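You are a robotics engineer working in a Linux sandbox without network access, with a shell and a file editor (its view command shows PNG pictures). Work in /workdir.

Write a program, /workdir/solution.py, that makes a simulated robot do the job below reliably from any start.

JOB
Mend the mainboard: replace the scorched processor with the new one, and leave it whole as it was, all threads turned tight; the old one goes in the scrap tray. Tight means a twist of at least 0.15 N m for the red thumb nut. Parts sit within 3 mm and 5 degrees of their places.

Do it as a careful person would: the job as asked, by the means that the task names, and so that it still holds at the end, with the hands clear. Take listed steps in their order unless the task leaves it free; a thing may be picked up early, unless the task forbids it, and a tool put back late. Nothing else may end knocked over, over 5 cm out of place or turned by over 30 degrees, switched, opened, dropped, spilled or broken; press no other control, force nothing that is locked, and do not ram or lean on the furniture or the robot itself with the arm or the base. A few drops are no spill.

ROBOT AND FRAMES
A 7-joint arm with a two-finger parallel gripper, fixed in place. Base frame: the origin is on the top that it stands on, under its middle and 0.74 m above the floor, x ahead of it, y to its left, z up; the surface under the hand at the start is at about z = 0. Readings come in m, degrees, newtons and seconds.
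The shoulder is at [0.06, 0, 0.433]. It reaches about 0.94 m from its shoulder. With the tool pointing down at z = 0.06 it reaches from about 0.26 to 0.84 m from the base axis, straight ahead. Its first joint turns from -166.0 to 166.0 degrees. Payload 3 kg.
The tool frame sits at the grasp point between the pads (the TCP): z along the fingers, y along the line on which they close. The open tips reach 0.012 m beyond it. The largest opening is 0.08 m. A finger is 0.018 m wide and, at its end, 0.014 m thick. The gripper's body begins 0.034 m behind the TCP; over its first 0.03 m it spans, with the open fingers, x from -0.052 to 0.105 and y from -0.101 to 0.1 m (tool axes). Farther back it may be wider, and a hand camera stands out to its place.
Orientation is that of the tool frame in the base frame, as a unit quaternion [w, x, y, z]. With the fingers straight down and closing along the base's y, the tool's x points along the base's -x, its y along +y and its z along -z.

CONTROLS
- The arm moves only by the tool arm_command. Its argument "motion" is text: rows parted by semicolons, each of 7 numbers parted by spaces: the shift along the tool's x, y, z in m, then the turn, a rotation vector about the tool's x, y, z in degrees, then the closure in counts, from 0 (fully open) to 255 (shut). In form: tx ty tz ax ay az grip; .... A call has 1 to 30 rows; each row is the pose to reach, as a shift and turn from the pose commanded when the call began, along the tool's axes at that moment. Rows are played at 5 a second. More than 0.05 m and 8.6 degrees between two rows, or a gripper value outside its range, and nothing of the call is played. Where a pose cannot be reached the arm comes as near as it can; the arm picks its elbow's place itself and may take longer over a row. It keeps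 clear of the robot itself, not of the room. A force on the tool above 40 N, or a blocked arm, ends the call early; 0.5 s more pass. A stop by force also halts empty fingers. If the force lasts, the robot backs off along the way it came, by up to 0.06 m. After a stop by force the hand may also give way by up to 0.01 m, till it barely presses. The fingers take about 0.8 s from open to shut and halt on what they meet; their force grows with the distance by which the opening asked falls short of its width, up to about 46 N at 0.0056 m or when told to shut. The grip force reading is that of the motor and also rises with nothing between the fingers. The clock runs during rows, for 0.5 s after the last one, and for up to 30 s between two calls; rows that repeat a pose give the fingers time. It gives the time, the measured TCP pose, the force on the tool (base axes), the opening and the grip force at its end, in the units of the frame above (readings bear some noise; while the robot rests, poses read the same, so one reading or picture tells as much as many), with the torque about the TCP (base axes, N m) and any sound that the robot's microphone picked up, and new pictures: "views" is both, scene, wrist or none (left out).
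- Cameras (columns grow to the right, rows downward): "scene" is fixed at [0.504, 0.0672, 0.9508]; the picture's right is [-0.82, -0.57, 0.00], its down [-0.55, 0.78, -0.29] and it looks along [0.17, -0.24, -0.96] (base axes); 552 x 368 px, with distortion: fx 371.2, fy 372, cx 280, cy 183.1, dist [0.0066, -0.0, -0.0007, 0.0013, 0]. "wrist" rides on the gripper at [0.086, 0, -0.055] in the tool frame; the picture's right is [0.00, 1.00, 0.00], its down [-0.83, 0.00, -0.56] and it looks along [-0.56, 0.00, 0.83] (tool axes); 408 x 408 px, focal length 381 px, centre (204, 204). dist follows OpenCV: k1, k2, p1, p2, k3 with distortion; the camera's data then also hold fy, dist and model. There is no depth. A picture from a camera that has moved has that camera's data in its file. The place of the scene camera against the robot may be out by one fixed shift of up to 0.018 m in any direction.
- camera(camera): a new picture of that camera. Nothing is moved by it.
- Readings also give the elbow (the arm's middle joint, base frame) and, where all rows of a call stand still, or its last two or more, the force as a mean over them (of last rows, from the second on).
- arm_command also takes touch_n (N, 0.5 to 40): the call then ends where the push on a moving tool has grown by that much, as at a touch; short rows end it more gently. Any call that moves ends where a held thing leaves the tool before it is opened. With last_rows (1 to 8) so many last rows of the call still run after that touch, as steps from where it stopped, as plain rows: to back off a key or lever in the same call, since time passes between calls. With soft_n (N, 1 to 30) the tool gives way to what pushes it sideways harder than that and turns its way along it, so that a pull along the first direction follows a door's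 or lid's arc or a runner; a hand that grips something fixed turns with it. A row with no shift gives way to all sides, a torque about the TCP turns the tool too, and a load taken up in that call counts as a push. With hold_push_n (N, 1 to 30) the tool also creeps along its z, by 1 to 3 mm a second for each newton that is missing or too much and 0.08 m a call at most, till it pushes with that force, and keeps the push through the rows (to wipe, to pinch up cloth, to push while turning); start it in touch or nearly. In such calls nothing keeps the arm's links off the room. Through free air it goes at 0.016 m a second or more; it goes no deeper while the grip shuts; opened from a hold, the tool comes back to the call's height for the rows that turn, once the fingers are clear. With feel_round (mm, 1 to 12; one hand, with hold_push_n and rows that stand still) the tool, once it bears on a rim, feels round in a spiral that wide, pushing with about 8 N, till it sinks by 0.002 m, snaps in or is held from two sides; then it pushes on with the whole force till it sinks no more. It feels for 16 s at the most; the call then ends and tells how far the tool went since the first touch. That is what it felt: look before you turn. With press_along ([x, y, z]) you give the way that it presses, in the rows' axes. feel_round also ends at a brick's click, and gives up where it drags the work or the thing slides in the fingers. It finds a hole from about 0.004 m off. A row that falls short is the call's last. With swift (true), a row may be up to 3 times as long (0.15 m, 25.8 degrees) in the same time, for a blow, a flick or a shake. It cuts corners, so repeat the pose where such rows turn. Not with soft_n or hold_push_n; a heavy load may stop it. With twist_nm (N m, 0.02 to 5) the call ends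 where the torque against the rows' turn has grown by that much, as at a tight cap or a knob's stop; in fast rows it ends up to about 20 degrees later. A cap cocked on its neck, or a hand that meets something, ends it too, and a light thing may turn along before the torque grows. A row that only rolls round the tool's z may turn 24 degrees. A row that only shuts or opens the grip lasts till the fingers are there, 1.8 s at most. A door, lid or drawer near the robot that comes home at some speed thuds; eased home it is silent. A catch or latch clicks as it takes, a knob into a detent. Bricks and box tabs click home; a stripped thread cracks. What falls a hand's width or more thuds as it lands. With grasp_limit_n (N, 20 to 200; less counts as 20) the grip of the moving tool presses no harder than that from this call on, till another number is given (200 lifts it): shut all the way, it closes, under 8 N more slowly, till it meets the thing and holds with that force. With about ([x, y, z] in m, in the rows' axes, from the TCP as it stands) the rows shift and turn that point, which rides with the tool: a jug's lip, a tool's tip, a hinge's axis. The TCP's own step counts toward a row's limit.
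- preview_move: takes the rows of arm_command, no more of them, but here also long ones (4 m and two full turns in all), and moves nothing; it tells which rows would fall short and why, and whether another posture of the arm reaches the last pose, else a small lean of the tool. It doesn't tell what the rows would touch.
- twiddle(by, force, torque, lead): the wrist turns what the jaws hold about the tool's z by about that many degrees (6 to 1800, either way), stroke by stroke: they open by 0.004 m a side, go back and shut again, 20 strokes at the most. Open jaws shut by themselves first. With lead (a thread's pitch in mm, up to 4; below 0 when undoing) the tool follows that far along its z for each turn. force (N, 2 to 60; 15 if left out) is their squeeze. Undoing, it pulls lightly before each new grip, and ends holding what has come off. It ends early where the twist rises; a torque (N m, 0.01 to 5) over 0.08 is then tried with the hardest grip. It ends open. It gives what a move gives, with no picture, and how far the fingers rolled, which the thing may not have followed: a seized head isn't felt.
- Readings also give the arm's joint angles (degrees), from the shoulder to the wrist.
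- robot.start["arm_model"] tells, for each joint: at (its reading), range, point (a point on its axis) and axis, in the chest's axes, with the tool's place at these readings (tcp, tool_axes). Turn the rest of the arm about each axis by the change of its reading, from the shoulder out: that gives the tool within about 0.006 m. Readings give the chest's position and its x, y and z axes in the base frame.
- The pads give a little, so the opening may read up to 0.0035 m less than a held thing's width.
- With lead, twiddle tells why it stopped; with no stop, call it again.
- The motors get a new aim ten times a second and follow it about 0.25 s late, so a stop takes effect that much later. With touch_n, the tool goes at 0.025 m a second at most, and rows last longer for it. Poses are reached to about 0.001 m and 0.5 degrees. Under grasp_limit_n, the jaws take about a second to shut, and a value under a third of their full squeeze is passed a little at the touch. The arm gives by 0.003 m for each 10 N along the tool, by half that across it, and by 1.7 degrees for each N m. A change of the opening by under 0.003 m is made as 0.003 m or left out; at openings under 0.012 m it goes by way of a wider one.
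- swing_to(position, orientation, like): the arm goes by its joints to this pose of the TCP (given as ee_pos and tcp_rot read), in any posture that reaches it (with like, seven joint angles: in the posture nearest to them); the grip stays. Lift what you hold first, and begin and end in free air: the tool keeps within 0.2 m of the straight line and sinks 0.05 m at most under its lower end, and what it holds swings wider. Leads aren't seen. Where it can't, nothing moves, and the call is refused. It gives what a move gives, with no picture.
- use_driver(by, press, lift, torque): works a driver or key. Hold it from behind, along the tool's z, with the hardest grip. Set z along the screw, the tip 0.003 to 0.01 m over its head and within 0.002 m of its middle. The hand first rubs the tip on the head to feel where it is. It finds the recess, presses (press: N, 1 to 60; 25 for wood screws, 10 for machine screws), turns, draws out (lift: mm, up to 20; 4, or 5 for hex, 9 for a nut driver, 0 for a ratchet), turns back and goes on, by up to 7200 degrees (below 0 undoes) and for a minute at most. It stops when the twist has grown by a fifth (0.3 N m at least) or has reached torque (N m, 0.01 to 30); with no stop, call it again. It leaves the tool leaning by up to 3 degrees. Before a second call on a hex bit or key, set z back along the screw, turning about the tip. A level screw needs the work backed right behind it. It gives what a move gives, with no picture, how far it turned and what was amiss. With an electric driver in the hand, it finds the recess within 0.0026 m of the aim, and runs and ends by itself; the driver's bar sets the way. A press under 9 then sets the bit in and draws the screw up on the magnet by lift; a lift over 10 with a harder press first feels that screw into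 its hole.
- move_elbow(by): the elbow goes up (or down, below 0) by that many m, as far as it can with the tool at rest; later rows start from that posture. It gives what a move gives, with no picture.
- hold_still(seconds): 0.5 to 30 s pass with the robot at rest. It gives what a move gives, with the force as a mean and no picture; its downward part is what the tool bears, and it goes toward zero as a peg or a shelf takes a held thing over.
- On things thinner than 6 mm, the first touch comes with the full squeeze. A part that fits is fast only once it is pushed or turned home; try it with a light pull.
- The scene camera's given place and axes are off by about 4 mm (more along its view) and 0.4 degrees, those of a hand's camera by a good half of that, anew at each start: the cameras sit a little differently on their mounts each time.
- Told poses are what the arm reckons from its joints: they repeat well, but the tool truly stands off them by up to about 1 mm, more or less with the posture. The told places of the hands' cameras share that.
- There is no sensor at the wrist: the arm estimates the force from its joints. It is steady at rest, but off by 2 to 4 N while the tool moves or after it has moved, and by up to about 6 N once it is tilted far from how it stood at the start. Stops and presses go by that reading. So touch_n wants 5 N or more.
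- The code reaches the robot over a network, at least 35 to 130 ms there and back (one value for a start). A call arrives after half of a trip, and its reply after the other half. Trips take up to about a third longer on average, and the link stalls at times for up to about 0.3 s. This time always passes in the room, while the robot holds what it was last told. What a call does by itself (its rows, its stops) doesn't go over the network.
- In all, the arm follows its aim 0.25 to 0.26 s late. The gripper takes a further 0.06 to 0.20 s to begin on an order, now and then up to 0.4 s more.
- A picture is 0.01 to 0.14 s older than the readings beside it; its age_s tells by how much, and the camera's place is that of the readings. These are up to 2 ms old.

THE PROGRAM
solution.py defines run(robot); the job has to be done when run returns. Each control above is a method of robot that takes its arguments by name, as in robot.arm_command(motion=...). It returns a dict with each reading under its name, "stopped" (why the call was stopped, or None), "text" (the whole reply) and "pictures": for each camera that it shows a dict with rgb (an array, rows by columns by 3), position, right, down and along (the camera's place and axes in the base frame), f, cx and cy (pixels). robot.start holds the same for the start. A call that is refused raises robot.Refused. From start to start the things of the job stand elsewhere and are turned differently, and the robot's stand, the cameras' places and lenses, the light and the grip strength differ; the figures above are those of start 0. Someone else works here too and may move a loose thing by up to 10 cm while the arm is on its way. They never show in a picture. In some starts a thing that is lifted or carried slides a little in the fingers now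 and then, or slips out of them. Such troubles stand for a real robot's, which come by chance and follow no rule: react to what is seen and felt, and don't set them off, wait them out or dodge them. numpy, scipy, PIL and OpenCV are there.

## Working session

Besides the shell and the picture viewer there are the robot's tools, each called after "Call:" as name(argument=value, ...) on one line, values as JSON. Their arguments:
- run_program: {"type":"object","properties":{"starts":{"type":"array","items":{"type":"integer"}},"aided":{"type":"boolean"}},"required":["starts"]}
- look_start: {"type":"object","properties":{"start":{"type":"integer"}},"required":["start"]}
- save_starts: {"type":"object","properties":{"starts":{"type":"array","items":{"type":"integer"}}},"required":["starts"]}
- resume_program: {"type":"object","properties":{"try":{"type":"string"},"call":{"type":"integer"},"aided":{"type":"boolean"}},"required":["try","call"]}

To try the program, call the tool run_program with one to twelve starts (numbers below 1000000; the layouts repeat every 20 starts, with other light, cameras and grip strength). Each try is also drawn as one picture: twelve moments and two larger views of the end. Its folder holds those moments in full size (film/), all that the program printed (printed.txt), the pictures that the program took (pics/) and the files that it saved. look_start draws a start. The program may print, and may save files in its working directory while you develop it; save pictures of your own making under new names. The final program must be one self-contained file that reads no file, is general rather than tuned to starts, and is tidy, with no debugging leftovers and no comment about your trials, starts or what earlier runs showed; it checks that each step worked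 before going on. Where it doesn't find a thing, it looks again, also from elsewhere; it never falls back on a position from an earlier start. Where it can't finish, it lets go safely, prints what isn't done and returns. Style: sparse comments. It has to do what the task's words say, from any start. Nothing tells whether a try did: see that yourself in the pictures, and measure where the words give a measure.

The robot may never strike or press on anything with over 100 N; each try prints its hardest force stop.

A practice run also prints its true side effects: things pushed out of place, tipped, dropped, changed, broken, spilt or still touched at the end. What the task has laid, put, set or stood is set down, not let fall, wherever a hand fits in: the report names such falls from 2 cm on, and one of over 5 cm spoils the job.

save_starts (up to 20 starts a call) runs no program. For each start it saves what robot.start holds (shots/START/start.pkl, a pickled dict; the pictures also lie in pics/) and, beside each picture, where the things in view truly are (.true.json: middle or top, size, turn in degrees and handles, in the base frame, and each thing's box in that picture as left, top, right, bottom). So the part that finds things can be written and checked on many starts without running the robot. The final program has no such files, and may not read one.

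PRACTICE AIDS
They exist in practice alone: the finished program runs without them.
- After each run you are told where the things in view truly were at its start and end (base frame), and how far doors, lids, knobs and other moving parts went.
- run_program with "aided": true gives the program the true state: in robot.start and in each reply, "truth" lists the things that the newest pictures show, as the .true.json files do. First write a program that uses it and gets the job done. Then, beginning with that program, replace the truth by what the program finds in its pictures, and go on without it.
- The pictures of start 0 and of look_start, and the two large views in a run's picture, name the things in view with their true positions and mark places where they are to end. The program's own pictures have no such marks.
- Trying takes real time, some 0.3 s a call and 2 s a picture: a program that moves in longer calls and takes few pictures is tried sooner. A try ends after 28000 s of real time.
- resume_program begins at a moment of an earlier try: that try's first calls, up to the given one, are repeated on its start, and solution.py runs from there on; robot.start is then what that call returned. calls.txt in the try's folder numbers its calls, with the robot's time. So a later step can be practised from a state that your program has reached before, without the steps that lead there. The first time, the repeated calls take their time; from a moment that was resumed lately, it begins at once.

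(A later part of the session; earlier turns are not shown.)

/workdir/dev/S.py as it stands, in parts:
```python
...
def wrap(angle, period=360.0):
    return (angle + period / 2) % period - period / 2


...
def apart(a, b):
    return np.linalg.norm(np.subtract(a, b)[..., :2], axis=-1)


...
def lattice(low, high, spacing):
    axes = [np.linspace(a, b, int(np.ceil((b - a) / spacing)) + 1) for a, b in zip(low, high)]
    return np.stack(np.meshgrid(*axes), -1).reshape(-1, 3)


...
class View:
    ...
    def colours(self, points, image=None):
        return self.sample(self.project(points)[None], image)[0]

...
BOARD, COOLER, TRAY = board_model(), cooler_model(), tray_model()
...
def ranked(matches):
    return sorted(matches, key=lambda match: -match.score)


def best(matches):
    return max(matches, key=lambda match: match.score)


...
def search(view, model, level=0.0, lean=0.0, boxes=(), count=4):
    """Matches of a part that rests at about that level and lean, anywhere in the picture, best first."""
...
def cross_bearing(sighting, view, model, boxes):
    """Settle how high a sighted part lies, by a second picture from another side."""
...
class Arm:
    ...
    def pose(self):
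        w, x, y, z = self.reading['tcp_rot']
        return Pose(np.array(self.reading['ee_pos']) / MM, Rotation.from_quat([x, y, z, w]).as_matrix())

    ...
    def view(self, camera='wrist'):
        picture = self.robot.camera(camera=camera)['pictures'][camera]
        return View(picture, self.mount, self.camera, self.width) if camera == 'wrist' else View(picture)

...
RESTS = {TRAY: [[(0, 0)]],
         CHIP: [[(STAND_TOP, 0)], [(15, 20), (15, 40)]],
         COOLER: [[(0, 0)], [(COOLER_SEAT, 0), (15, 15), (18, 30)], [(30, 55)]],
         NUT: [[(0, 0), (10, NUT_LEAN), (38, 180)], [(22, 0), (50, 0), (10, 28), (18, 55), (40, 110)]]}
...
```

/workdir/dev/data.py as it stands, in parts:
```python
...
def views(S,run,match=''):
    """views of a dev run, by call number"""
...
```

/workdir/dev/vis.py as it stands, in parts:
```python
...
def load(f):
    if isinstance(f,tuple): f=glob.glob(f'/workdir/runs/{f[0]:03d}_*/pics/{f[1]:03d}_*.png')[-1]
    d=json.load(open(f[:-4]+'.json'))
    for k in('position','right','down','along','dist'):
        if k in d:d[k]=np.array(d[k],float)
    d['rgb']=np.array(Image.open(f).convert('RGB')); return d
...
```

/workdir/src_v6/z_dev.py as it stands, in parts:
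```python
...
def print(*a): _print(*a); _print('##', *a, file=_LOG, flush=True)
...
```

```bash
cd /workdir/dev && cat > t38.py <<'EOF'
import S,data,re,glob,pickle,sys,numpy as np,cv2
from itertools import compress
cv2.setNumThreads(1)
out=[]
for d in sorted(glob.glob('/workdir/runs/022_start*'))[int(sys.argv[1])::2]:
    run=d.split('/')[-1]
    n=None; kind={}
    for l in open(d+'/log.txt'):
        m=re.match(r'(\d+) PIC',l)
        if m: n=int(m[1])
        m=re.search(r'fit (search|cross_bearing) COOLER \S+ \[(.*?)\]',l)
        if m: kind[n]=m[1]
    V=data.views(S,run,'sightings'); cnt=0
    for n,k in kind.items():
        v=V[n]
        if k=='search':
            cnt+=1
            if cnt>5: break
            wide=v; ms=[]
            for gi,rests in enumerate(S.RESTS[S.COOLER]):
                ms+=[(gi,m) for level,lean in rests for m in S.search(v,S.COOLER,level,lean) if m.score>S.POSSIBLE]
            T=[t for t in v.truth if t['name']=='finned cooler']
            for gi,m in ms: out.append((run,n,'wide',gi,m.pose,m.score,T))
        else:
            ax=v.eye.R[:,2]; c=v.eye.p+ax*(40-v.eye.p[2])/ax[2]
            al=[m for gi,m in ms if S.apart(m.pose(S.COOLER.middle),c)<45]
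            if al:
                m=S.best(S.cross_bearing(m,v,S.COOLER,()) for m in S.ranked(al)[:3])
                out.append((run,n,'side',0,m.pose,m.fits[-1].score,T))
    pickle.dump(out,open(f'/tmp/cool{sys.argv[1]}.pkl','wb'))
EOF
export OMP_NUM_THREADS=1 OPENBLAS_NUM_THREADS=1; (python t38.py 0 & python t38.py 1; wait) 2>&1 | tail -5
```

```text
Still running in the background as job /tmp/bash_jobs.1000/d2fd7c9ce53d (pid 9562).
```

```bash
cd /workdir/dev && cat > t39.py <<'EOF'
import S,data,pickle,numpy as np
np.set_printoptions(suppress=True,precision=2,linewidth=200)
D=sum((pickle.load(open(f'/tmp/cool{i}.pkl','rb')) for i in (0,1)),[])
def finned(view,pose):
    points=S.lattice((-24,-18,27.2),(24,18,27.2),1)
    profile=view.colours(pose(points)).mean(1); profile=profile-profile.mean()
    return abs(profile@np.exp(2j*np.pi*points[:,0]/4.22))/np.sqrt(len(points)/2*(profile@profile+1))
V={};R=[]
for run,n,k,gi,P,sc,T in D:
    if run not in V: V={run:data.views(S,run,'sightings')}
    v=V[run][n]
    ok=0
    if T:
        t=T[0]; d=np.linalg.norm(P((0,0,13.6))-np.array(t['centre'])*1e3)
        ok=2 if d<12 and abs(P.tilt-t['tilt'])<12 and abs(S.wrap(P.yaw-t['yaw'],180))<10 else 1 if d<35 else 0
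    R.append((k=='side',ok,sc,finned(v,P),gi))
    if k=='side' and (ok or sc>.5): print(run,n,ok,f'{sc:.2f} fin {R[-1][3]:.2f} tilt {P.tilt:.0f}',T and T[0]['tilt'])
R=np.array(R,float)
for ok in range(3):
    x=R[(R[:,0]==0)&(R[:,1]==ok)]; print(ok,len(x),'score',np.percentile(x[:,2],[0,10,50,90,100]),'fin',np.percentile(x[:,3],[0,10,25,50,75,90,97,100]))
EOF
python t39.py; cat /tmp/bash_jobs.1000/d2fd7c9ce53d/rc
```

```text
022_start122 158 2 0.91 fin 0.98 tilt 12 12
022_start122 293 2 0.94 fin 0.98 tilt 7 7
022_start122 308 2 0.93 fin 0.98 tilt 0 0
022_start125 235 2 0.97 fin 0.97 tilt 0 0
022_start125 254 2 0.55 fin 0.13 tilt 17 27
022_start125 262 2 0.98 fin 0.83 tilt 27 27
022_start125 291 1 0.51 fin 0.01 tilt 56 8
022_start125 295 2 0.90 fin 0.72 tilt 10 8
022_start125 301 0 0.66 fin 0.03 tilt 17 8
022_start125 307 2 0.95 fin 0.78 tilt 9 8
022_start128 429 2 0.84 fin 0.84 tilt 8 6
022_start128 444 2 0.93 fin 0.95 tilt 8 9
022_start128 475 0 0.56 fin 0.00 tilt 58 12
022_start128 481 2 0.95 fin 0.78 tilt 11 12
022_start130 150 2 0.94 fin 0.77 tilt 11 12
022_start130 164 2 0.95 fin 0.94 tilt 1 0
022_start130 178 2 0.93 fin 0.95 tilt 1 0
022_start123 157 1 0.62 fin 0.00 tilt 58 50
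022_start123 173 1 0.64 fin 0.02 tilt 63 50
022_start123 186 1 0.60 fin 0.05 tilt 55 50
022_start123 192 0 0.54 fin 0.01 tilt 56 50
022_start123 200 0 0.71 fin 0.01 tilt 55 50
022_start123 208 0 0.79 fin 0.01 tilt 56 50
022_start123 216 1 0.31 fin 0.03 tilt 54 50
022_start129 132 1 0.38 fin 0.01 tilt 58 92
022_start129 148 0 0.67 fin 0.02 tilt 62 92
022_start129 156 1 0.38 fin 0.02 tilt 54 92
022_start129 160 0 0.55 fin 0.01 tilt 54 92
022_start129 177 0 0.51 fin 0.01 tilt 57 92
022_start131 156 2 0.98 fin 0.91 tilt 12 12
022_start131 174 2 0.95 fin 0.97 tilt 0 0
022_start131 188 2 0.97 fin 0.97 tilt 0 0
0 273 score [0.4  0.43 0.54 0.82 0.95] fin [0.   0.01 0.01 0.02 0.03 0.04 0.06 0.16]
1 94 score [0.41 0.51 0.64 0.82 0.96] fin [0.   0.   0.01 0.03 0.16 0.76 0.87 0.91]
2 18 score [0.57 0.69 0.93 0.98 0.98] fin [0.04 0.07 0.09 0.89 0.97 0.97 0.98 0.98]cat: /tmp/bash_jobs.1000/d2fd7c9ce53d/rc: No such file or directory
```

```bash
kill -- -$(cat /tmp/bash_jobs.1000/d2fd7c9ce53d/pid) 2>/dev/null; cd /workdir; wc -l src/*; cat src/h_bench.py
```

```text
  141 src/a_geometry.py
   85 src/b_pictures.py
   93 src/c_edges.py
   54 src/d_models.py
  200 src/e_fitting.py
  107 src/f_ground.py
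  144 src/g_arm.py
  305 src/h_bench.py
  423 src/i_job.py
   87 src/z_dev.py
 1639 total
# ---------------------------------------------------------------- keeping track of things

CHIP_SEAT, COOLER_SEAT, NUT_SEAT, NUT_PERCH = 21.7, 26.7, 31.7, 36.0
TRAY_FLOOR, STAND_TOP, TALLEST_LOOSE = 4.0, 15.0, 38.0
NUT_HEAD, NUT_LEAN = (0, 0, 31.5), 82
OVERHEAD, WORK_RADIUS = 300, 220

# The levels and leans at which a loose thing is looked for: first the likely ones, then the others.
RESTS = {TRAY: [[(0, 0)]],
         CHIP: [[(STAND_TOP, 0)], [(15, 20), (15, 40)]],
         COOLER: [[(0, 0)], [(COOLER_SEAT, 0), (15, 15), (18, 30)], [(30, 55)]],
         NUT: [[(0, 0), (10, NUT_LEAN), (38, 180)], [(22, 0), (50, 0), (10, 28), (18, 55), (40, 110)]]}

Hold = namedtuple('Hold', 'widths opening squeeze height slack turns footprint')
NUT_HOLD = Hold((18.5, 23.5), 36, 30, 33.0, 9, sorted(range(-180, 180, 30), key=abs), [(-14, 14, -33, 33)])
ENDWISE_HOLD = NUT_HOLD._replace(widths=(34.5, 42), opening=50, height=18.85)
CHIP_HOLD = Hold((27, 39.5), 46, 22, 9.6, 5.5, (-90, 90), [(-20, 20, -44, 44), (-44, 44, -20, 20)])
COOLER_HOLD = Hold((49.5, 54.5), 64, 35, 20.0, 13, (0, 180),
                   [(-61, 61, -10, 10), (-27, 27, -27, 27), (-11, 11, -47, 47)])
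Way = namedtuple('Way', 'tool hold drawback')


class Part:
    def __init__(self, name, model, hold=None, seat=None):
        self.name, self.model, self.hold, self.seat = name, model, hold, seat
        self.pose = None
        self.mounted = self.lost = self.astray = False


def gold_corner_first(views, pose):
    """A processor's pose, turned so that its gold corner lies toward its +x and +y."""
    corner = np.array([(12.5, 12.5, 4.9), (9, 13, 4.9), (13, 9, 4.9), (11, 11, 4.9)])
    poses = [pose.turned(turn) for turn in range(0, 360, 90)]
    gold = np.mean([[view.colours(each(corner)) @ CHANNELS[GOLD] for view in views] for each in poses], (1, 2))
    second, first = np.sort(gold)[-2:]
    if first < second + 12:
        raise Mishap('the gold corner of the processor is not to be seen')
    return poses[gold.argmax()]


def scorched(view, pose):
    middle = view.colours(pose(lattice((-3, -3, 4.9), (3, 3, 4.9), 2)))
    corners = view.colours(pose(lattice((-12.5, -12.5, 4.9), (12.5, 12.5, 4.9), 25)))
    return np.median(middle[:, 1]) < 0.8 * np.median(corners[:, 1])


def face_down(view, pose):
    """Whether a processor shows its green underside."""
    return view.colours(pose(lattice((-12, -12, 2), (12, 12, 2), 4)), view.paint(GREEN)).mean() > 0.75


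class Bench:
    """Where the board and its parts are, and how to see that again."""

    def __init__(self, arm):
        self.arm = arm
        self.board, self.tray = Part('mainboard', BOARD), Part('scrap tray', TRAY)
        self.cooler = Part('cooler', COOLER, COOLER_HOLD, Pose((0, 0, COOLER_SEAT)))
        self.old, self.new = (Part(name + ' processor', CHIP, CHIP_HOLD, Pose((0, 0, CHIP_SEAT)))
                              for name in ('scorched', 'new'))
        self.nuts = [Part(name + ' nut', NUT, NUT_HOLD, Pose((x, 0, NUT_SEAT)))
                     for name, x in (('first', -50), ('second', 50))]
        self.parts = [self.cooler, self.old, self.new] + self.nuts
        self.load = self.grip = self.ground = self.home = None

    def pose_of(self, part):
        return self.arm.pose @ self.grip if part is self.load else part.pose

    def boxes(self, but):
        """The parts that may hide one from a camera."""
        return [solid for part in self.parts if part is not but and part.pose
                for solid in part.model.boxes(self.pose_of(part), 3 if part is self.load else 1)]

    def obstacles(self, but):
        return [solid for thing in self.parts + [self.board, self.tray] if thing is not but and thing.pose
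                for solid in thing.model.boxes(thing.pose)]

    def set_board(self, pose):
        for part in self.parts:
            if part.mounted:
                part.pose = pose @ (self.board.pose.inv() @ part.pose if part.pose else part.seat)
        self.board.pose = pose

    def safe_height(self, poses):
        """How high the tool must be at these poses for the hand and its load to pass over everything."""
        local = [underside(self.arm.width)]
        if self.load:
            local.append(self.grip(self.load.model.hull))
        points = np.array([pose.at_height(0)(np.vstack(local)) for pose in poses])
        tops = np.maximum(skyline(self.obstacles(self.load), points, 6) + 10, TALLEST_LOOSE + 5)
        return (tops - points[..., 2]).max()

    def in_the_clear(self, tool):
        return not self.ground or self.ground.danger(tool(underside(self.arm.width))) < tool.p[2] / 3

    def travel(self, target):
        """Go there no higher than need be, so that a load that slips has no long fall."""
        stride = 25 if self.load else 40
        way = [self.arm.aim, *map(reachable, self.arm.route(target, stride)[:-1]), target]
        floor = [0] + [self.safe_height([a] + straight(a, b, 10)) for a, b in zip(way, way[1:])] + [0]
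        way = [pose.at_height(max(pose.p[2], *floor[i:i + 2])) for i, pose in enumerate(way)]
        way = [self.arm.aim, way[0]] + way + [way[-1], target, target]
        path = [pose for a, b in zip(way, way[1:]) for pose in straight(a, b, 1.1 * stride)]
        for clear, poses in groupby(path, self.in_the_clear):
            if clear:
                self.arm.follow(list(poses))
            elif self.arm.follow(list(poses), touch_n=12):
                self.arm.rise(30)
                raise Mishap('the hand met something on its way')

    def gaze(self, point, yaw, height):
        """A picture of a point; the hand leans to keep the arm at ease, and stays near the board."""
        def aimed(pitch):
            tool = hand((0, 0, height), yaw, pitch)
            eye = tool @ self.arm.camera
            return tool.shifted(point - eye.p + eye.R[:, 2] * eye.p[2] / eye.R[2, 2])

        def strain(pitch):
            wrist = apart(aimed(pitch)((0, 0, -210)), 0)
            return max(REACH[0] + 0.4 * height - wrist, wrist - REACH[1], 0) + 2 * abs(pitch)

        tool = aimed(min(range(-20, 31, 5), key=strain))
        if self.board.pose:
            tool = tool.shifted(-excess(tool.p, self.board.pose.p, WORK_RADIUS))
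        if height < OVERHEAD and not self.in_the_clear(tool):
            return self.gaze(point, yaw, OVERHEAD)
        self.arm.raise_elbow()
        self.travel(reachable(tool))
        return self.arm.view()

    def wide_views(self, centre, heights=(370,)):
        ahead = flat(centre * [1, 1, 0], bearing(centre))
        for height in (190, 370) if self.load else heights:
            yield self.gaze(ahead.p, ahead.yaw, height)
        for shift, turn in (((0, 0, 0), -70), ((0, 0, 0), 90), ((-80, 0, 0), 0), ((0, 100, 0), 35),
                            ((0, -100, 0), -20), ((100, 0, 0), 0)):
            yield self.gaze(ahead(shift), ahead.yaw + turn, OVERHEAD)

    def scout(self):
        """Places where the board may be, before anything is known of it."""
        if self.arm.aim.p[2] < 360:
            self.arm.go(self.arm.aim.at_height(370))
        for heading in (None, 0, -35, 35, -70, 70):
            if heading is not None:
                self.arm.go(hand(flat((0, 0, 370), heading)((380, 0, 0)), heading))
            for camera in ('scene', 'wrist'):
                for match in search(self.arm.view(camera), BOARD, count=5):
                    if match.score > LIKELY and apart(match.pose.p, 0) < REACH[1] + 30:
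                        yield match.pose.p

    def survey(self):
        """Find the board, and learn from it how the camera sits on the hand."""
        for place in self.scout():
            matches = search(next(self.wide_views(place)), BOARD, count=2)
            if matches and matches[0].score > SURE:
                break
        else:
            raise Stuck('the mainboard is nowhere to be seen')
        for part in self.parts:
            part.mounted = part is not self.new
        self.set_board(matches[0].pose)
        views = [matches[0].fits[0].view]
        for turn, height in ((115, 120), (35, 140), (-45, 110), (-120, 140)):
            self.travel(hand(self.board.pose.raised(height).p, bearing(place) + WRIST_MIDDLE + turn))
            views.append(self.arm.view())
        for _ in range(2):
            matches = [hunt([view], BOARD, self.board.pose, (5, 5, 5, 1, 1, 2), self.boxes(self.board))
                       for view in views]
            fits = [match.fits[0] for match in matches if match.score > CERTAIN]
            if len(fits) < 4:
                raise Mishap('the board was not seen from all sides')
            mount, pose = solve_mount(fits)
            self.set_board(flat(pose.p, pose.yaw))
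            for view in views:
                view.remount(mount)
        if any(apart(fit.pose.p, pose.p) > 1.5 for fit in fits[1:]):
            raise Mishap('the pictures of the board do not agree')
        self.arm.mount, self.home = mount, self.board.pose

    def watch_board(self, view):
        """Measure the board in a picture; tell whether it still is about where it was."""
        before = self.board.pose
        match = hunt([view], BOARD, before, (3, 3, 0, 0, 0, 2), self.boxes(self.board))
        if match.score > SURE:
            self.set_board(flat(match.pose.p, match.pose.yaw))
            return apart(match.pose.p, before.p) < 6
        for wide in self.wide_views(before.p):
            for match in search(wide, BOARD, before.p[2], boxes=self.boxes(self.board), count=3):
                if match.score > SURE:
                    self.home = match.pose.at_height(before.p[2])
                    self.set_board(self.home)
                    return False
        raise Stuck('the mainboard is nowhere to be seen')

    def over_board(self, tool):
        """Bring the tool to a pose in the board's frame, and measure the board from there."""
        for _ in range(4):
            self.travel(self.board.pose @ tool)
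            view = self.arm.view()
            if self.watch_board(view):
                return view
            tool = tool.raised(15)
        raise Mishap('the board could not be measured')

    def seated(self, part, view):
        """Whether a part sits in its seat, the right way round; if not, it counts as lost."""
        seat = self.board.pose @ part.seat
        match = track([view], part.model, seat, (2, 2, 1, 2, 2, 2), self.boxes(part), 5)
        known = match.score > LIKELY and match.pose.tilt < 3 and self.identify(part, match)
        off = seat.step_to(part.pose)
        part.mounted = known and np.linalg.norm(off[:3]) < 2.2 and abs(off[5]) < 3
        part.lost = not part.mounted
        if part.mounted:
            part.pose = seat
        return part.mounted

    def candidates(self, part, view):
        """What may be the part in a picture, leaving out its twin where that is known to be."""
        model, matches = part.model, []
        twins = [self.pose_of(other)(model.middle) for other in self.parts
                 if other is not part and other.model is model and other.pose]
        for rests in RESTS[model]:
            matches += [match for level, lean in rests for match in search(view, model, level, lean)
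                        if match.score > POSSIBLE and REACH[0] - 60 < apart(match.pose.p, 0) < REACH[1] + 80
                        and all(view.gap(match.pose(model.middle), twin) > 10 for twin in twins)]
            if any(match.score > CERTAIN for match in matches):
                break
        return ranked(matches)

    def sightings(self, part):
        """Matches that may be a loose thing, each from a wide picture and, for its height, a nearer one."""
        model = part.model
        views = self.wide_views(part.pose.p, (190, 370)) if part.pose else self.wide_views(self.board.pose.p)
        for view in views:
            matches = self.candidates(part, view)
            while matches and model is not TRAY:
                place = matches[0].pose(model.middle)
                alike = [view.gap(match.pose(model.middle), place) < model.radius + 5 for match in matches]
                turn = -60 if wrist_turn(place, view.tool.yaw) > -80 else 60
                side = self.gaze(place, view.tool.yaw + turn, 150)
                yield best(cross_bearing(match, side, model, self.boxes(part)) for match in compress(matches, alike))
                matches = list(compress(matches, np.invert(alike)))
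            yield from matches

    def measure(self, part, yaw_for, earlier=()):
        height = part.hold.height + 55 if part.hold else 60 if self.load else 110
        self.travel(reachable(hand(part.pose.raised(height).p, yaw_for(part.pose))))
        freedom = LOOSE if earlier or part.pose.tilt > 1 else (4, 4, 0, 0, 0, 4)
        match = hunt([*earlier, self.arm.view()], part.model, part.pose, freedom, self.boxes(part))
        return match.fits[-1].score > SURE and self.identify(part, match)

    def locate(self, part, yaw_for):
        """Measure a loose thing from close above, the hand at the yaw that suits its pose."""
        if part.pose and not part.lost and self.measure(part, yaw_for):
            return
        last_known, part.lost, part.astray = part.pose, True, bool(part.pose)
        for sighting in self.sightings(part):
            needed = CERTAIN if self.ground.danger(sighting.pose(part.model.hull)) > 30 else LIKELY
            try:
                if sighting.fits[-1].score > needed and self.identify(part, sighting) \
                        and self.measure(part, yaw_for, [fit.view for fit in sighting.fits[1:]]):
                    last_known, part.lost = part.pose, False
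                    return
            finally:
                part.pose = last_known
        raise Stuck(f'the {part.name} is nowhere to be seen')

    def identify(self, part, match):
        """Take a match for the part, the right way round, unless it is the other processor."""
        pose, views = match.pose, [fit.view for fit in match.fits]
        bench = self.board.pose.p[2]
        if pose.tilt < 5:
            pose = flat(pose.p, pose.yaw).at_height(bench if pose.p[2] < bench + 2 else pose.p[2])
        if pose.tilt > 170:
            pose = hand(pose.p, pose.yaw)
        if part.model is CHIP and face_down(views[-1], pose):
            pose = pose if pose.tilt > 90 else pose @ hand((0, 0, 2.2))
        elif part.model is CHIP:
            if pose.tilt > 90 or any(scorched(view, pose) for view in views) != (part is self.old):
                return False
            pose = gold_corner_first(views, pose)
        elif part is self.cooler and abs(wrap(pose.yaw - part.pose.yaw)) > 90:
            pose = pose.turned(180)
        part.pose = pose
        return True

    def watch_load(self, view):
        """Measure where the held part sits in the fingers; it may have slid or swung there.

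        One picture tells little of the distance, so the simplest change that fits it is believed.
        """
        def fit(slide, freedom, doubt):
            guess = (view.tool @ self.grip).raised(-slide)
            match = track([view], self.load.model, guess, freedom, reach=6, frame=view.tool)
            drift = apart(match.pose.p, guess.p)
            return match._replace(score=match.score - doubt - np.clip(0.1 * (drift - 1.3), 0, 0.1))

        depth = 0.05 if self.load.model is NUT else 0.4
        matches = [fit(0, (1.5, 1.5, depth, 0.1, 0.1, 1), 0)]
        if matches[0].score < 0.85:
            matches += [fit(slide, (depth, 1.5, 2, 0.1, 0.1, 1), 0.04) for slide in range(2, 17, 2)]
            matches += [fit(slide, (3, 1.5, 2, 0.3, 3, 1), 0.1) for slide in range(-4, 17, 2)]
        match = best(matches)
        if match.score > POSSIBLE:
            self.grip = view.tool.inv() @ match.pose
```

```bash
cd /workdir; cat src/i_job.py
```

```text
# ---------------------------------------------------------------- the job

LEAD, TIGHT = 0.7, 0.15
PITCH_RANGE = (-28, 54)


def fallen(part, pose):
    return part.model is NUT and pose.tilt > 25


def ways_to_hold(part):
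    """Poses of the tool in a part's frame; some only serve to get it out of a tight spot."""
    pose, hold = part.pose, part.hold
    if pose.tilt > (170 if part.model is NUT else 90):
        for turn in range(0, 360, max(part.model.period, 30)):
            yield Way(flat((0, 0, part.model.top - 12), turn), hold, 0)
    elif fallen(part, pose):
        head, middle = pose([NUT_HEAD, (0, 0, ENDWISE_HOLD.height)])
        for turn, pitch, roll in product((0, 180), range(-20, 41, 10), range(-12, 13, 6)):
            tool = hand(head, bearing(pose.p - head) + turn, pitch) @ Pose((0, 0, -6))
            yield Way(flat((0, 0, 0), roll) @ pose.inv() @ tool, hold, 0.1 * abs(pitch) + 0.4 * abs(roll))
        for turn, pitch in product((-90, 90), range(-45, 46, 15)) if abs(pose.tilt - 90) < 15 else ():
            tool = hand(middle, bearing(pose.p - head) + turn, pitch) @ Pose((0, 0, -6))
            yield Way(pose.inv() @ tool, ENDWISE_HOLD, 30 + 0.05 * abs(pitch))
    else:
        for rank, turn in enumerate(hold.turns):
            yield Way(hand((0, 0, hold.height), turn), hold, 0.15 * rank)
        if part.model is not NUT and part.astray:
            for turn, pitch, slide in product(range(0, 360, 90), range(-15, 46, 15), range(-16, 17, 4)):
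                tool = flat((0, 0, hold.height), turn) @ hand((slide, 0, 0), 0, pitch)
                yield Way(tool, hold, 40 + abs(slide) + 0.3 * abs(pitch))


def likeness(tool, other):
    """1 for the same grip, falling to 0 as place, closing line and slant differ."""
    closing, slant = np.linalg.norm(np.cross(tool.R.T[1:], other.R.T[1:]), axis=1)
    return np.exp(-(np.linalg.norm(tool.p - other.p) / 12) ** 2 - (closing / 0.5) ** 2 - (slant / 0.8) ** 2)


class Job(Bench):
    def __init__(self, arm):
        super().__init__(arm)
        self.spots, self.tight_heights, self.failed_grips = {}, {}, []

    def plan_parking(self, part):
        """Look for bare bench for a part, leaving room for the cooler."""
        self.ground = Ground(next(self.wide_views(self.board.pose.p)), self.board.pose)
        if part is not self.cooler and self.cooler.mounted:
            self.choose_spot(self.cooler)
        self.spots[part] = self.choose_spot(part)

    def choose_spot(self, part, skew=0):
        studs = [self.board.pose(nut.seat.p) for nut in self.nuts if part in self.nuts and nut is not part]
        spot = self.ground.spot(part, flat(self.board.pose(part.seat.p), self.board.pose.yaw), studs, skew)
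        if spot is None:
            raise Stuck(f'there is no room on the bench for the {part.name}')
        self.ground.claim(part, spot)
        return spot

    def way_to_hold(self, part, destination=None):
        """The way that leaves room for the hand, and for the wrist both here and at the destination."""
        def cost(way):
            tool = part.pose @ way.tool
            points = tool(underside(way.hold.opening))
            crowding = sum(max(0, (skyline(obstacles, points, margin) - points[:, 2]).max()) for margin in (1, 4))
            strain = max(abs(wrist_turn(at.p, (at @ way.tool).yaw)) for at in (part.pose, destination or part.pose))
            stretch = apart(tool(WRIST), 0)
            return (5 * (max(strain, WRIST_PLAY) + max(stretch, FARTHEST) + round(crowding)) + way.drawback
                    + self.ground.danger(points) + sum(150 * likeness(tool, failed) for failed in self.failed_grips))

        obstacles = self.obstacles(part)
        return min(ways_to_hold(part), key=cost)

    def close_on(self, part, tool, hold):
        """Bring the open fingers down round a part."""
        self.arm.jaws(hold.opening)
        above = tool @ Pose((0, 0, -50))
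        if abs(wrap(above.yaw - self.arm.yaw)) > 5 or apart(above.p, self.arm.aim.p) > 4:
            self.travel(above)
        else:
            self.arm.go(above, 10)
        touch = self.arm.feel(tool)
        if touch is not None and touch > hold.slack:
            self.arm.go(above, 10)
            raise Mishap(f'the hand met something beside the {part.name}')
        if touch is not None:
            self.arm.rise(0.4)

    def take(self, part, hold):
        self.arm.grasp(hold.squeeze)
        if not hold.widths[0] < self.arm.width < hold.widths[1]:
            self.arm.jaws(hold.opening)
            raise Mishap(f'the fingers did not get the {part.name}')
        self.load, self.grip = part, self.arm.pose.inv() @ part.pose
        self.grip.p[1] -= self.grip((0, 0, hold.height))[1]
        was_mounted, part.mounted, start = part.mounted, False, self.arm.aim
        if self.arm.rise(15, 2.5, touch_n=12):
            self.arm.go(start, 2.5, touch_n=12)
            self.release()
            part.mounted = was_mounted
            raise Mishap(f'the {part.name} does not come free')

    def pick(self, part, destination=None):
        def tool():
            return self.way_to_hold(part, destination).tool

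        self.arm.jaws(part.hold.opening)
        if part.mounted:
            self.seated(part, self.over_board((part.seat @ tool()).raised(55)))
        if not part.mounted:
            self.locate(part, lambda pose: (pose @ tool()).yaw)
        if part is self.new and part.pose.tilt > 90:
            raise Stuck(f'the {part.name} lies face down')
        way = self.way_to_hold(part, destination)
        self.failed_grips.append(part.pose @ way.tool)
        part.astray = not part.mounted
        self.close_on(part, part.pose @ way.tool, way.hold)
        self.take(part, way.hold)
        self.failed_grips.clear()
        part.astray = False

    def get_hold_of(self, part, destination=None):
        """Have a part in the fingers, and a nut upright there."""
        for _ in range(4):
            if self.load is not part:
                self.park()
                self.pick(part, destination)
            if not fallen(part, hand((0, 0, 0)) @ self.grip):
                return
            self.stand_up(part)
        raise Stuck(f'the {part.name} could not be stood up')

    def crosswise(self, turn):
        """The hand's turn against the board: this one, or the opposite where the wrist needs it."""
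        return handy_yaw(self.board.pose.p, self.board.pose.yaw + turn) - self.board.pose.yaw

    def stand_up(self, nut):
        """Stand a fallen nut on the cooler, where the hand has room to lean."""
        self.seated(self.cooler, self.over_board(hand((0, 0, 110), self.crosswise(90))))
        top, yaw = self.cooler.pose(COOLER.middle), self.board.pose.yaw + self.crosswise(90)
        middle = np.mean(PITCH_RANGE)
        pitch = middle + wrap(np.degrees(np.arctan2(self.grip.R[0, 2], -self.grip.R[2, 2])) - middle)
        if self.arm.width > ENDWISE_HOLD.widths[0] - 3:
            yaw, nut.lost = self.board.pose.yaw + self.crosswise(0), True
        elif not PITCH_RANGE[0] < pitch < PITCH_RANGE[1]:
            self.take_anew(nut, flat(top, yaw), pitch)
        self.set_down(self.resting(top, yaw))
        self.release()

    def take_anew(self, nut, top, pitch):
        """Lay a nut along the fins and swing the fingers round its head; at that pitch it would stand."""
        lean, regrip = (-NUT_LEAN, PITCH_RANGE[0]) if pitch > 0 else (NUT_LEAN, PITCH_RANGE[1])
        lying = top.raised(9.1) @ Pose(R=rot('y', lean)) @ self.upright((0, 0, -14), 0)
        rim = flat(lying((0, 0, NUT.top)), top.yaw).at_height(top.p[2])
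        shortfall = np.clip(pitch + lean, *PITCH_RANGE) - (pitch + lean)
        self.set_down(rim @ Pose(R=rot('y', shortfall)) @ rim.inv() @ lying)
        self.release(opening=26, lift=0)
        nut.pose, head = lying, lying(NUT_HEAD) + (0, 0, 2.5)
        swing = straight(Pose(head, self.arm.aim.R), hand(head, top.yaw, regrip), 10)
        self.arm.follow([pose @ Pose((0, 0, -4)) for pose in swing], touch_n=10)
        self.take(nut, NUT_HOLD)

    def upright(self, point, yaw):
        """The load's pose when it stands at that point with the hand at that yaw."""
        return flat(point, yaw - self.grip.inv().yaw)

    def resting(self, point, yaw):
        """Upright if the hand can lean so far; else the load rests there the way it is held."""
        held = hand((0, 0, 0), yaw) @ self.grip
        if held.tilt < PITCH_RANGE[1] + 6:
            return self.upright(point, yaw)
        hull = held(self.load.model.hull)
        return held.shifted(point - np.r_[hull.mean(0)[:2], hull[:, 2].min()])

    def set_down(self, place):
        """Lower the load till it is felt to rest on a surface."""
        self.travel((place @ self.grip.inv()).raised(max(43 - place.p[2], 25)))
        self.watch_load(self.arm.view())
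        tool = place @ self.grip.inv()
        hover = tool.at_height(self.arm.aim.p[2])
        self.arm.go(hover)
        touch = self.arm.feel(tool, beyond=8)
        if touch is None or touch > 10:
            self.arm.go(hover)
            raise Mishap(f'the {self.load.name} found no footing where it was to be set down')
        self.load.pose = Pose(self.pose_of(self.load).p, place.R).at_height(place.p[2])

    def release(self, opening=None, lift=35):
        part, self.load = self.load, None
        self.arm.jaws(opening or max(part.hold.opening, self.arm.width + 8))
        if lift:
            self.arm.rise(lift, 10)

    def park(self):
        part = self.load
        if not part:
            return
        if apart(self.ground.centre, self.board.pose.p) > 15:
            self.plan_parking(part)
        skew = 90 * round(self.skew() / 90)
        if skew or part not in self.spots:
            self.spots[part] = self.choose_spot(part, skew)
        try:
            self.set_down(self.resting(self.spots[part].p, self.spots[part].yaw + skew))
        except Mishap:
            if self.arm.held_width:
                self.ground.give_up(part)
                del self.spots[part]
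            raise
        self.release()

    def skew(self):
        """By how much the hand is turned from a grip with which the load can go on the board."""
        board = self.board.pose
        skews = [wrap(self.grip.inv().yaw - turn) for turn in self.load.hold.turns
                 if abs(wrist_turn(board.p, board.yaw + turn)) < WRIST_PLAY + 10]
        return 0 if self.load.model is NUT else min(skews, key=abs)

    def held_squarely(self):
        way = self.grip.inv()
        return way.tilt > 172 and abs(self.skew()) < 20 and apart(way.p, 0) < 3

    def insert(self, seat, entry):
        """Lower the load into its seat on the board; it begins to enter that much higher."""
        part = self.load
        for shift in (0, 0, 0.7, -0.7, 1.4, -1.4):
            if not self.held_squarely():
                break
            self.watch_load(self.over_board((seat @ self.grip.inv()).raised(entry + 24)))
            tool = self.board.pose @ seat @ self.grip.inv()
            tool = tool.shifted(rot('z', tool.yaw) @ (shift, 0, 0))
            self.arm.go(tool.raised(entry + 10), 5)
            touch = self.arm.feel(tool, beyond=5)
            if touch is not None and touch < 2:
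                part.pose, part.mounted = self.board.pose @ seat, True
                return self.release()
            self.arm.rise(12, 3)
        self.park()
        raise Mishap(f'the {part.name} needs a new grip')

    def confirm_seated(self, part):
        if not self.seated(part, self.over_board(part.seat @ hand((0, 0, 75), self.crosswise(-90)))):
            raise Mishap(f'the {part.name} does not sit right')

    def engage(self, nut, lead_room=0.0):
        """Bring the open fingers round a nut on its stud; tell how high it sits.

        Each grip drags the light board a little, so it is aimed toward where the board belongs.
        """
        self.arm.jaws(NUT_HOLD.opening)
        turn = bearing(nut.pose.p) + 30 - self.board.pose.yaw
        view = self.over_board(hand(nut.seat.raised(90).p, turn))
        match = best(track([view], NUT, self.board.pose @ nut.seat.raised(up), (0.1, 0.1, 3, 0, 0, 0),
                           self.boxes(nut), 6) for up in (0, 3, 6))
        if match.score < LIKELY:
            nut.mounted, nut.lost = False, True
            raise Mishap(f'the {nut.name} is not on its stud')
        height = match.pose.p[2] - self.board.pose.p[2]
        nut.pose = self.board.pose @ nut.seat.at_height(height)
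        self.tight_heights.setdefault(nut, height)
        level = max(68.3, height + 32.5 + lead_room)
        tool = self.board.pose @ hand(nut.seat.at_height(level).p, turn)
        creep = self.board.pose(nut.seat.p) - self.home(nut.seat.p)
        self.close_on(nut, tool.shifted(-np.clip(creep, -0.8, 0.8)), NUT_HOLD)
        return height

    def remove_nut(self, nut):
        if nut not in self.spots:
            self.plan_parking(nut)
        for _ in range(8):
            if not nut.mounted:
                break
            self.engage(nut)
            hang = self.arm.pose.p[2] - nut.pose.p[2]
            self.arm.twiddle(by=-1800, lead=-LEAD, force=25)
            if self.arm.closure == 255 and self.arm.pose.p[2] - hang > NUT_PERCH:
                nut.pose = flat(self.arm.pose.raised(-hang).p, self.arm.yaw)
                self.take(nut, NUT_HOLD)
        else:
            raise Stuck(f'the {nut.name} does not come off')
        self.get_hold_of(nut)
        self.park()

    def remove_cooler(self):
        if self.cooler.mounted:
            self.plan_parking(self.cooler)
        self.get_hold_of(self.cooler)
        self.park()

    def over_tray(self, pose):
        return handy_yaw(pose.p, wrap(pose.yaw + 90, 180))

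    def in_tray(self):
        self.locate(self.tray, self.over_tray)
        if self.old.mounted or self.load is self.old:
            return False
        self.locate(self.old, lambda pose: self.over_tray(self.tray.pose))
        hull = (self.tray.pose.inv() @ self.old.pose)(CHIP.hull)
        return (np.abs(hull[:, :2]) < (44, 36.5)).all() and hull[:, 2].min() < TRAY_FLOOR + 4

    def scrap_old(self):
        for _ in range(3):
            if self.in_tray():
                return
            self.get_hold_of(self.old)
            self.locate(self.tray, self.over_tray)
            floor = self.tray.pose.raised(TRAY_FLOOR)
            self.set_down(self.resting(floor.p, self.over_tray(floor)))
            self.release()
        raise Mishap('the scorched processor does not lie in the tray')

    def fit(self, part, entry):
        if not part.mounted:
            self.get_hold_of(part, self.board.pose)
            self.insert(part.seat, entry)
        self.confirm_seated(part)

    def fit_nut(self, nut):
        """Put a nut on its stud and run it down to just short of the cooler."""
        if not nut.mounted:
            self.get_hold_of(nut)
            if not self.cooler.mounted:
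                self.fit(self.cooler, 12)
                self.get_hold_of(nut)
            turn = bearing(self.board.pose.p) + 30 - self.board.pose.yaw
            self.insert(self.upright(nut.seat.at_height(NUT_PERCH).p, turn), 5)
        for tries in range(8):
            height = self.engage(nut, 4)
            turns = (height - self.tight_heights[nut] - 0.2) / LEAD
            if turns < 0.5:
                return
            if tries == 2 and turns > 5:
                nut.mounted = False
                raise Mishap(f'the {nut.name} does not catch its thread')
            if self.arm.twiddle(by=min(1800, 360 * turns), lead=LEAD, force=20, torque=0.08) and turns < 2:
                return
        raise Stuck(f'the {nut.name} does not run down its stud')

    def nip_up(self, nut):
        """Turn a nut on; tell whether the wrist felt the full twist in two strokes."""
        if self.engage(nut) > self.tight_heights[nut] + 2 * LEAD:
            self.fit_nut(nut)
            return False
        firm = 0
        for _ in range(6):
            firm += self.arm.wring(NUT_HOLD.opening - 7) >= TIGHT
            if firm == 2:
                return True
        return False

    def tighten(self):
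        """Take the nuts in turn till each has been found tight twice."""
        found = dict.fromkeys(self.nuts, 0)
        for nut in self.nuts * 6:
            if not nut.mounted:
                self.fit_nut(nut)
            if found[nut] < 2:
                found[nut] += self.nip_up(nut)
        if min(found.values()) < 2:
            raise Stuck('the full twist was not felt at both nuts')

    def inspect(self):
        self.scrap_old()
        self.confirm_seated(self.cooler)

    def steps(self):
        first, second = self.nuts
        return [('find the mainboard', self.survey),
                ('take off the first nut', lambda: self.remove_nut(first)),
                ('take off the second nut', lambda: self.remove_nut(second)),
                ('lift off the cooler', self.remove_cooler),
                ('put the scorched processor in the scrap tray', self.scrap_old),
                ('seat the new processor', lambda: self.fit(self.new, 5.5)),
                ('put the cooler back', lambda: self.fit(self.cooler, 12)),
                ('screw on the first nut', lambda: self.fit_nut(first)),
                ('screw on the second nut', lambda: self.fit_nut(second)),
                ('tighten both nuts', self.tighten),
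                ('look the work over', self.inspect)]

    def recover(self):
        """Take note of a lost load, and get the arm ready to go on."""
        if self.load and not self.arm.held_width:
            part, self.load = self.load, None
            part.pose, part.lost = self.arm.pose @ self.grip, True
        if not self.load and self.arm.closure == 255:
            self.arm.jaws(max(self.arm.width + 8, NUT_HOLD.opening))
        self.arm.untangle()

    def attempt(self, step, tries=12):
        for _ in range(tries):
            try:
                self.recover()
                return step()
            except (Mishap, self.arm.robot.Refused) as mishap:
                print('Mishap:', mishap)
        raise Stuck('it went wrong too often')

    def let_go(self):
        """Lower whatever is still held till it rests on something, and open the fingers."""
        if self.load:
            self.arm.feel(self.arm.aim.at_height(10))
            self.release()

    def clear_hand(self):
        self.arm.rise(max(250 - self.arm.aim.p[2], 10))

    def withdraw(self):
        for action in (self.park, self.let_go, self.clear_hand):
            with suppress(Stuck):
                self.attempt(action, tries=2)


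def run(robot):
    job = Job(Arm(robot))
    steps = job.steps()
    try:
        while steps:
            job.attempt(steps[0][1])
            print('Done:', steps.pop(0)[0])
    except Stuck as reason:
        print(f'Stopped: {reason}. Not done:', '; '.join(name for name, _ in steps))
    finally:
        job.withdraw()
```

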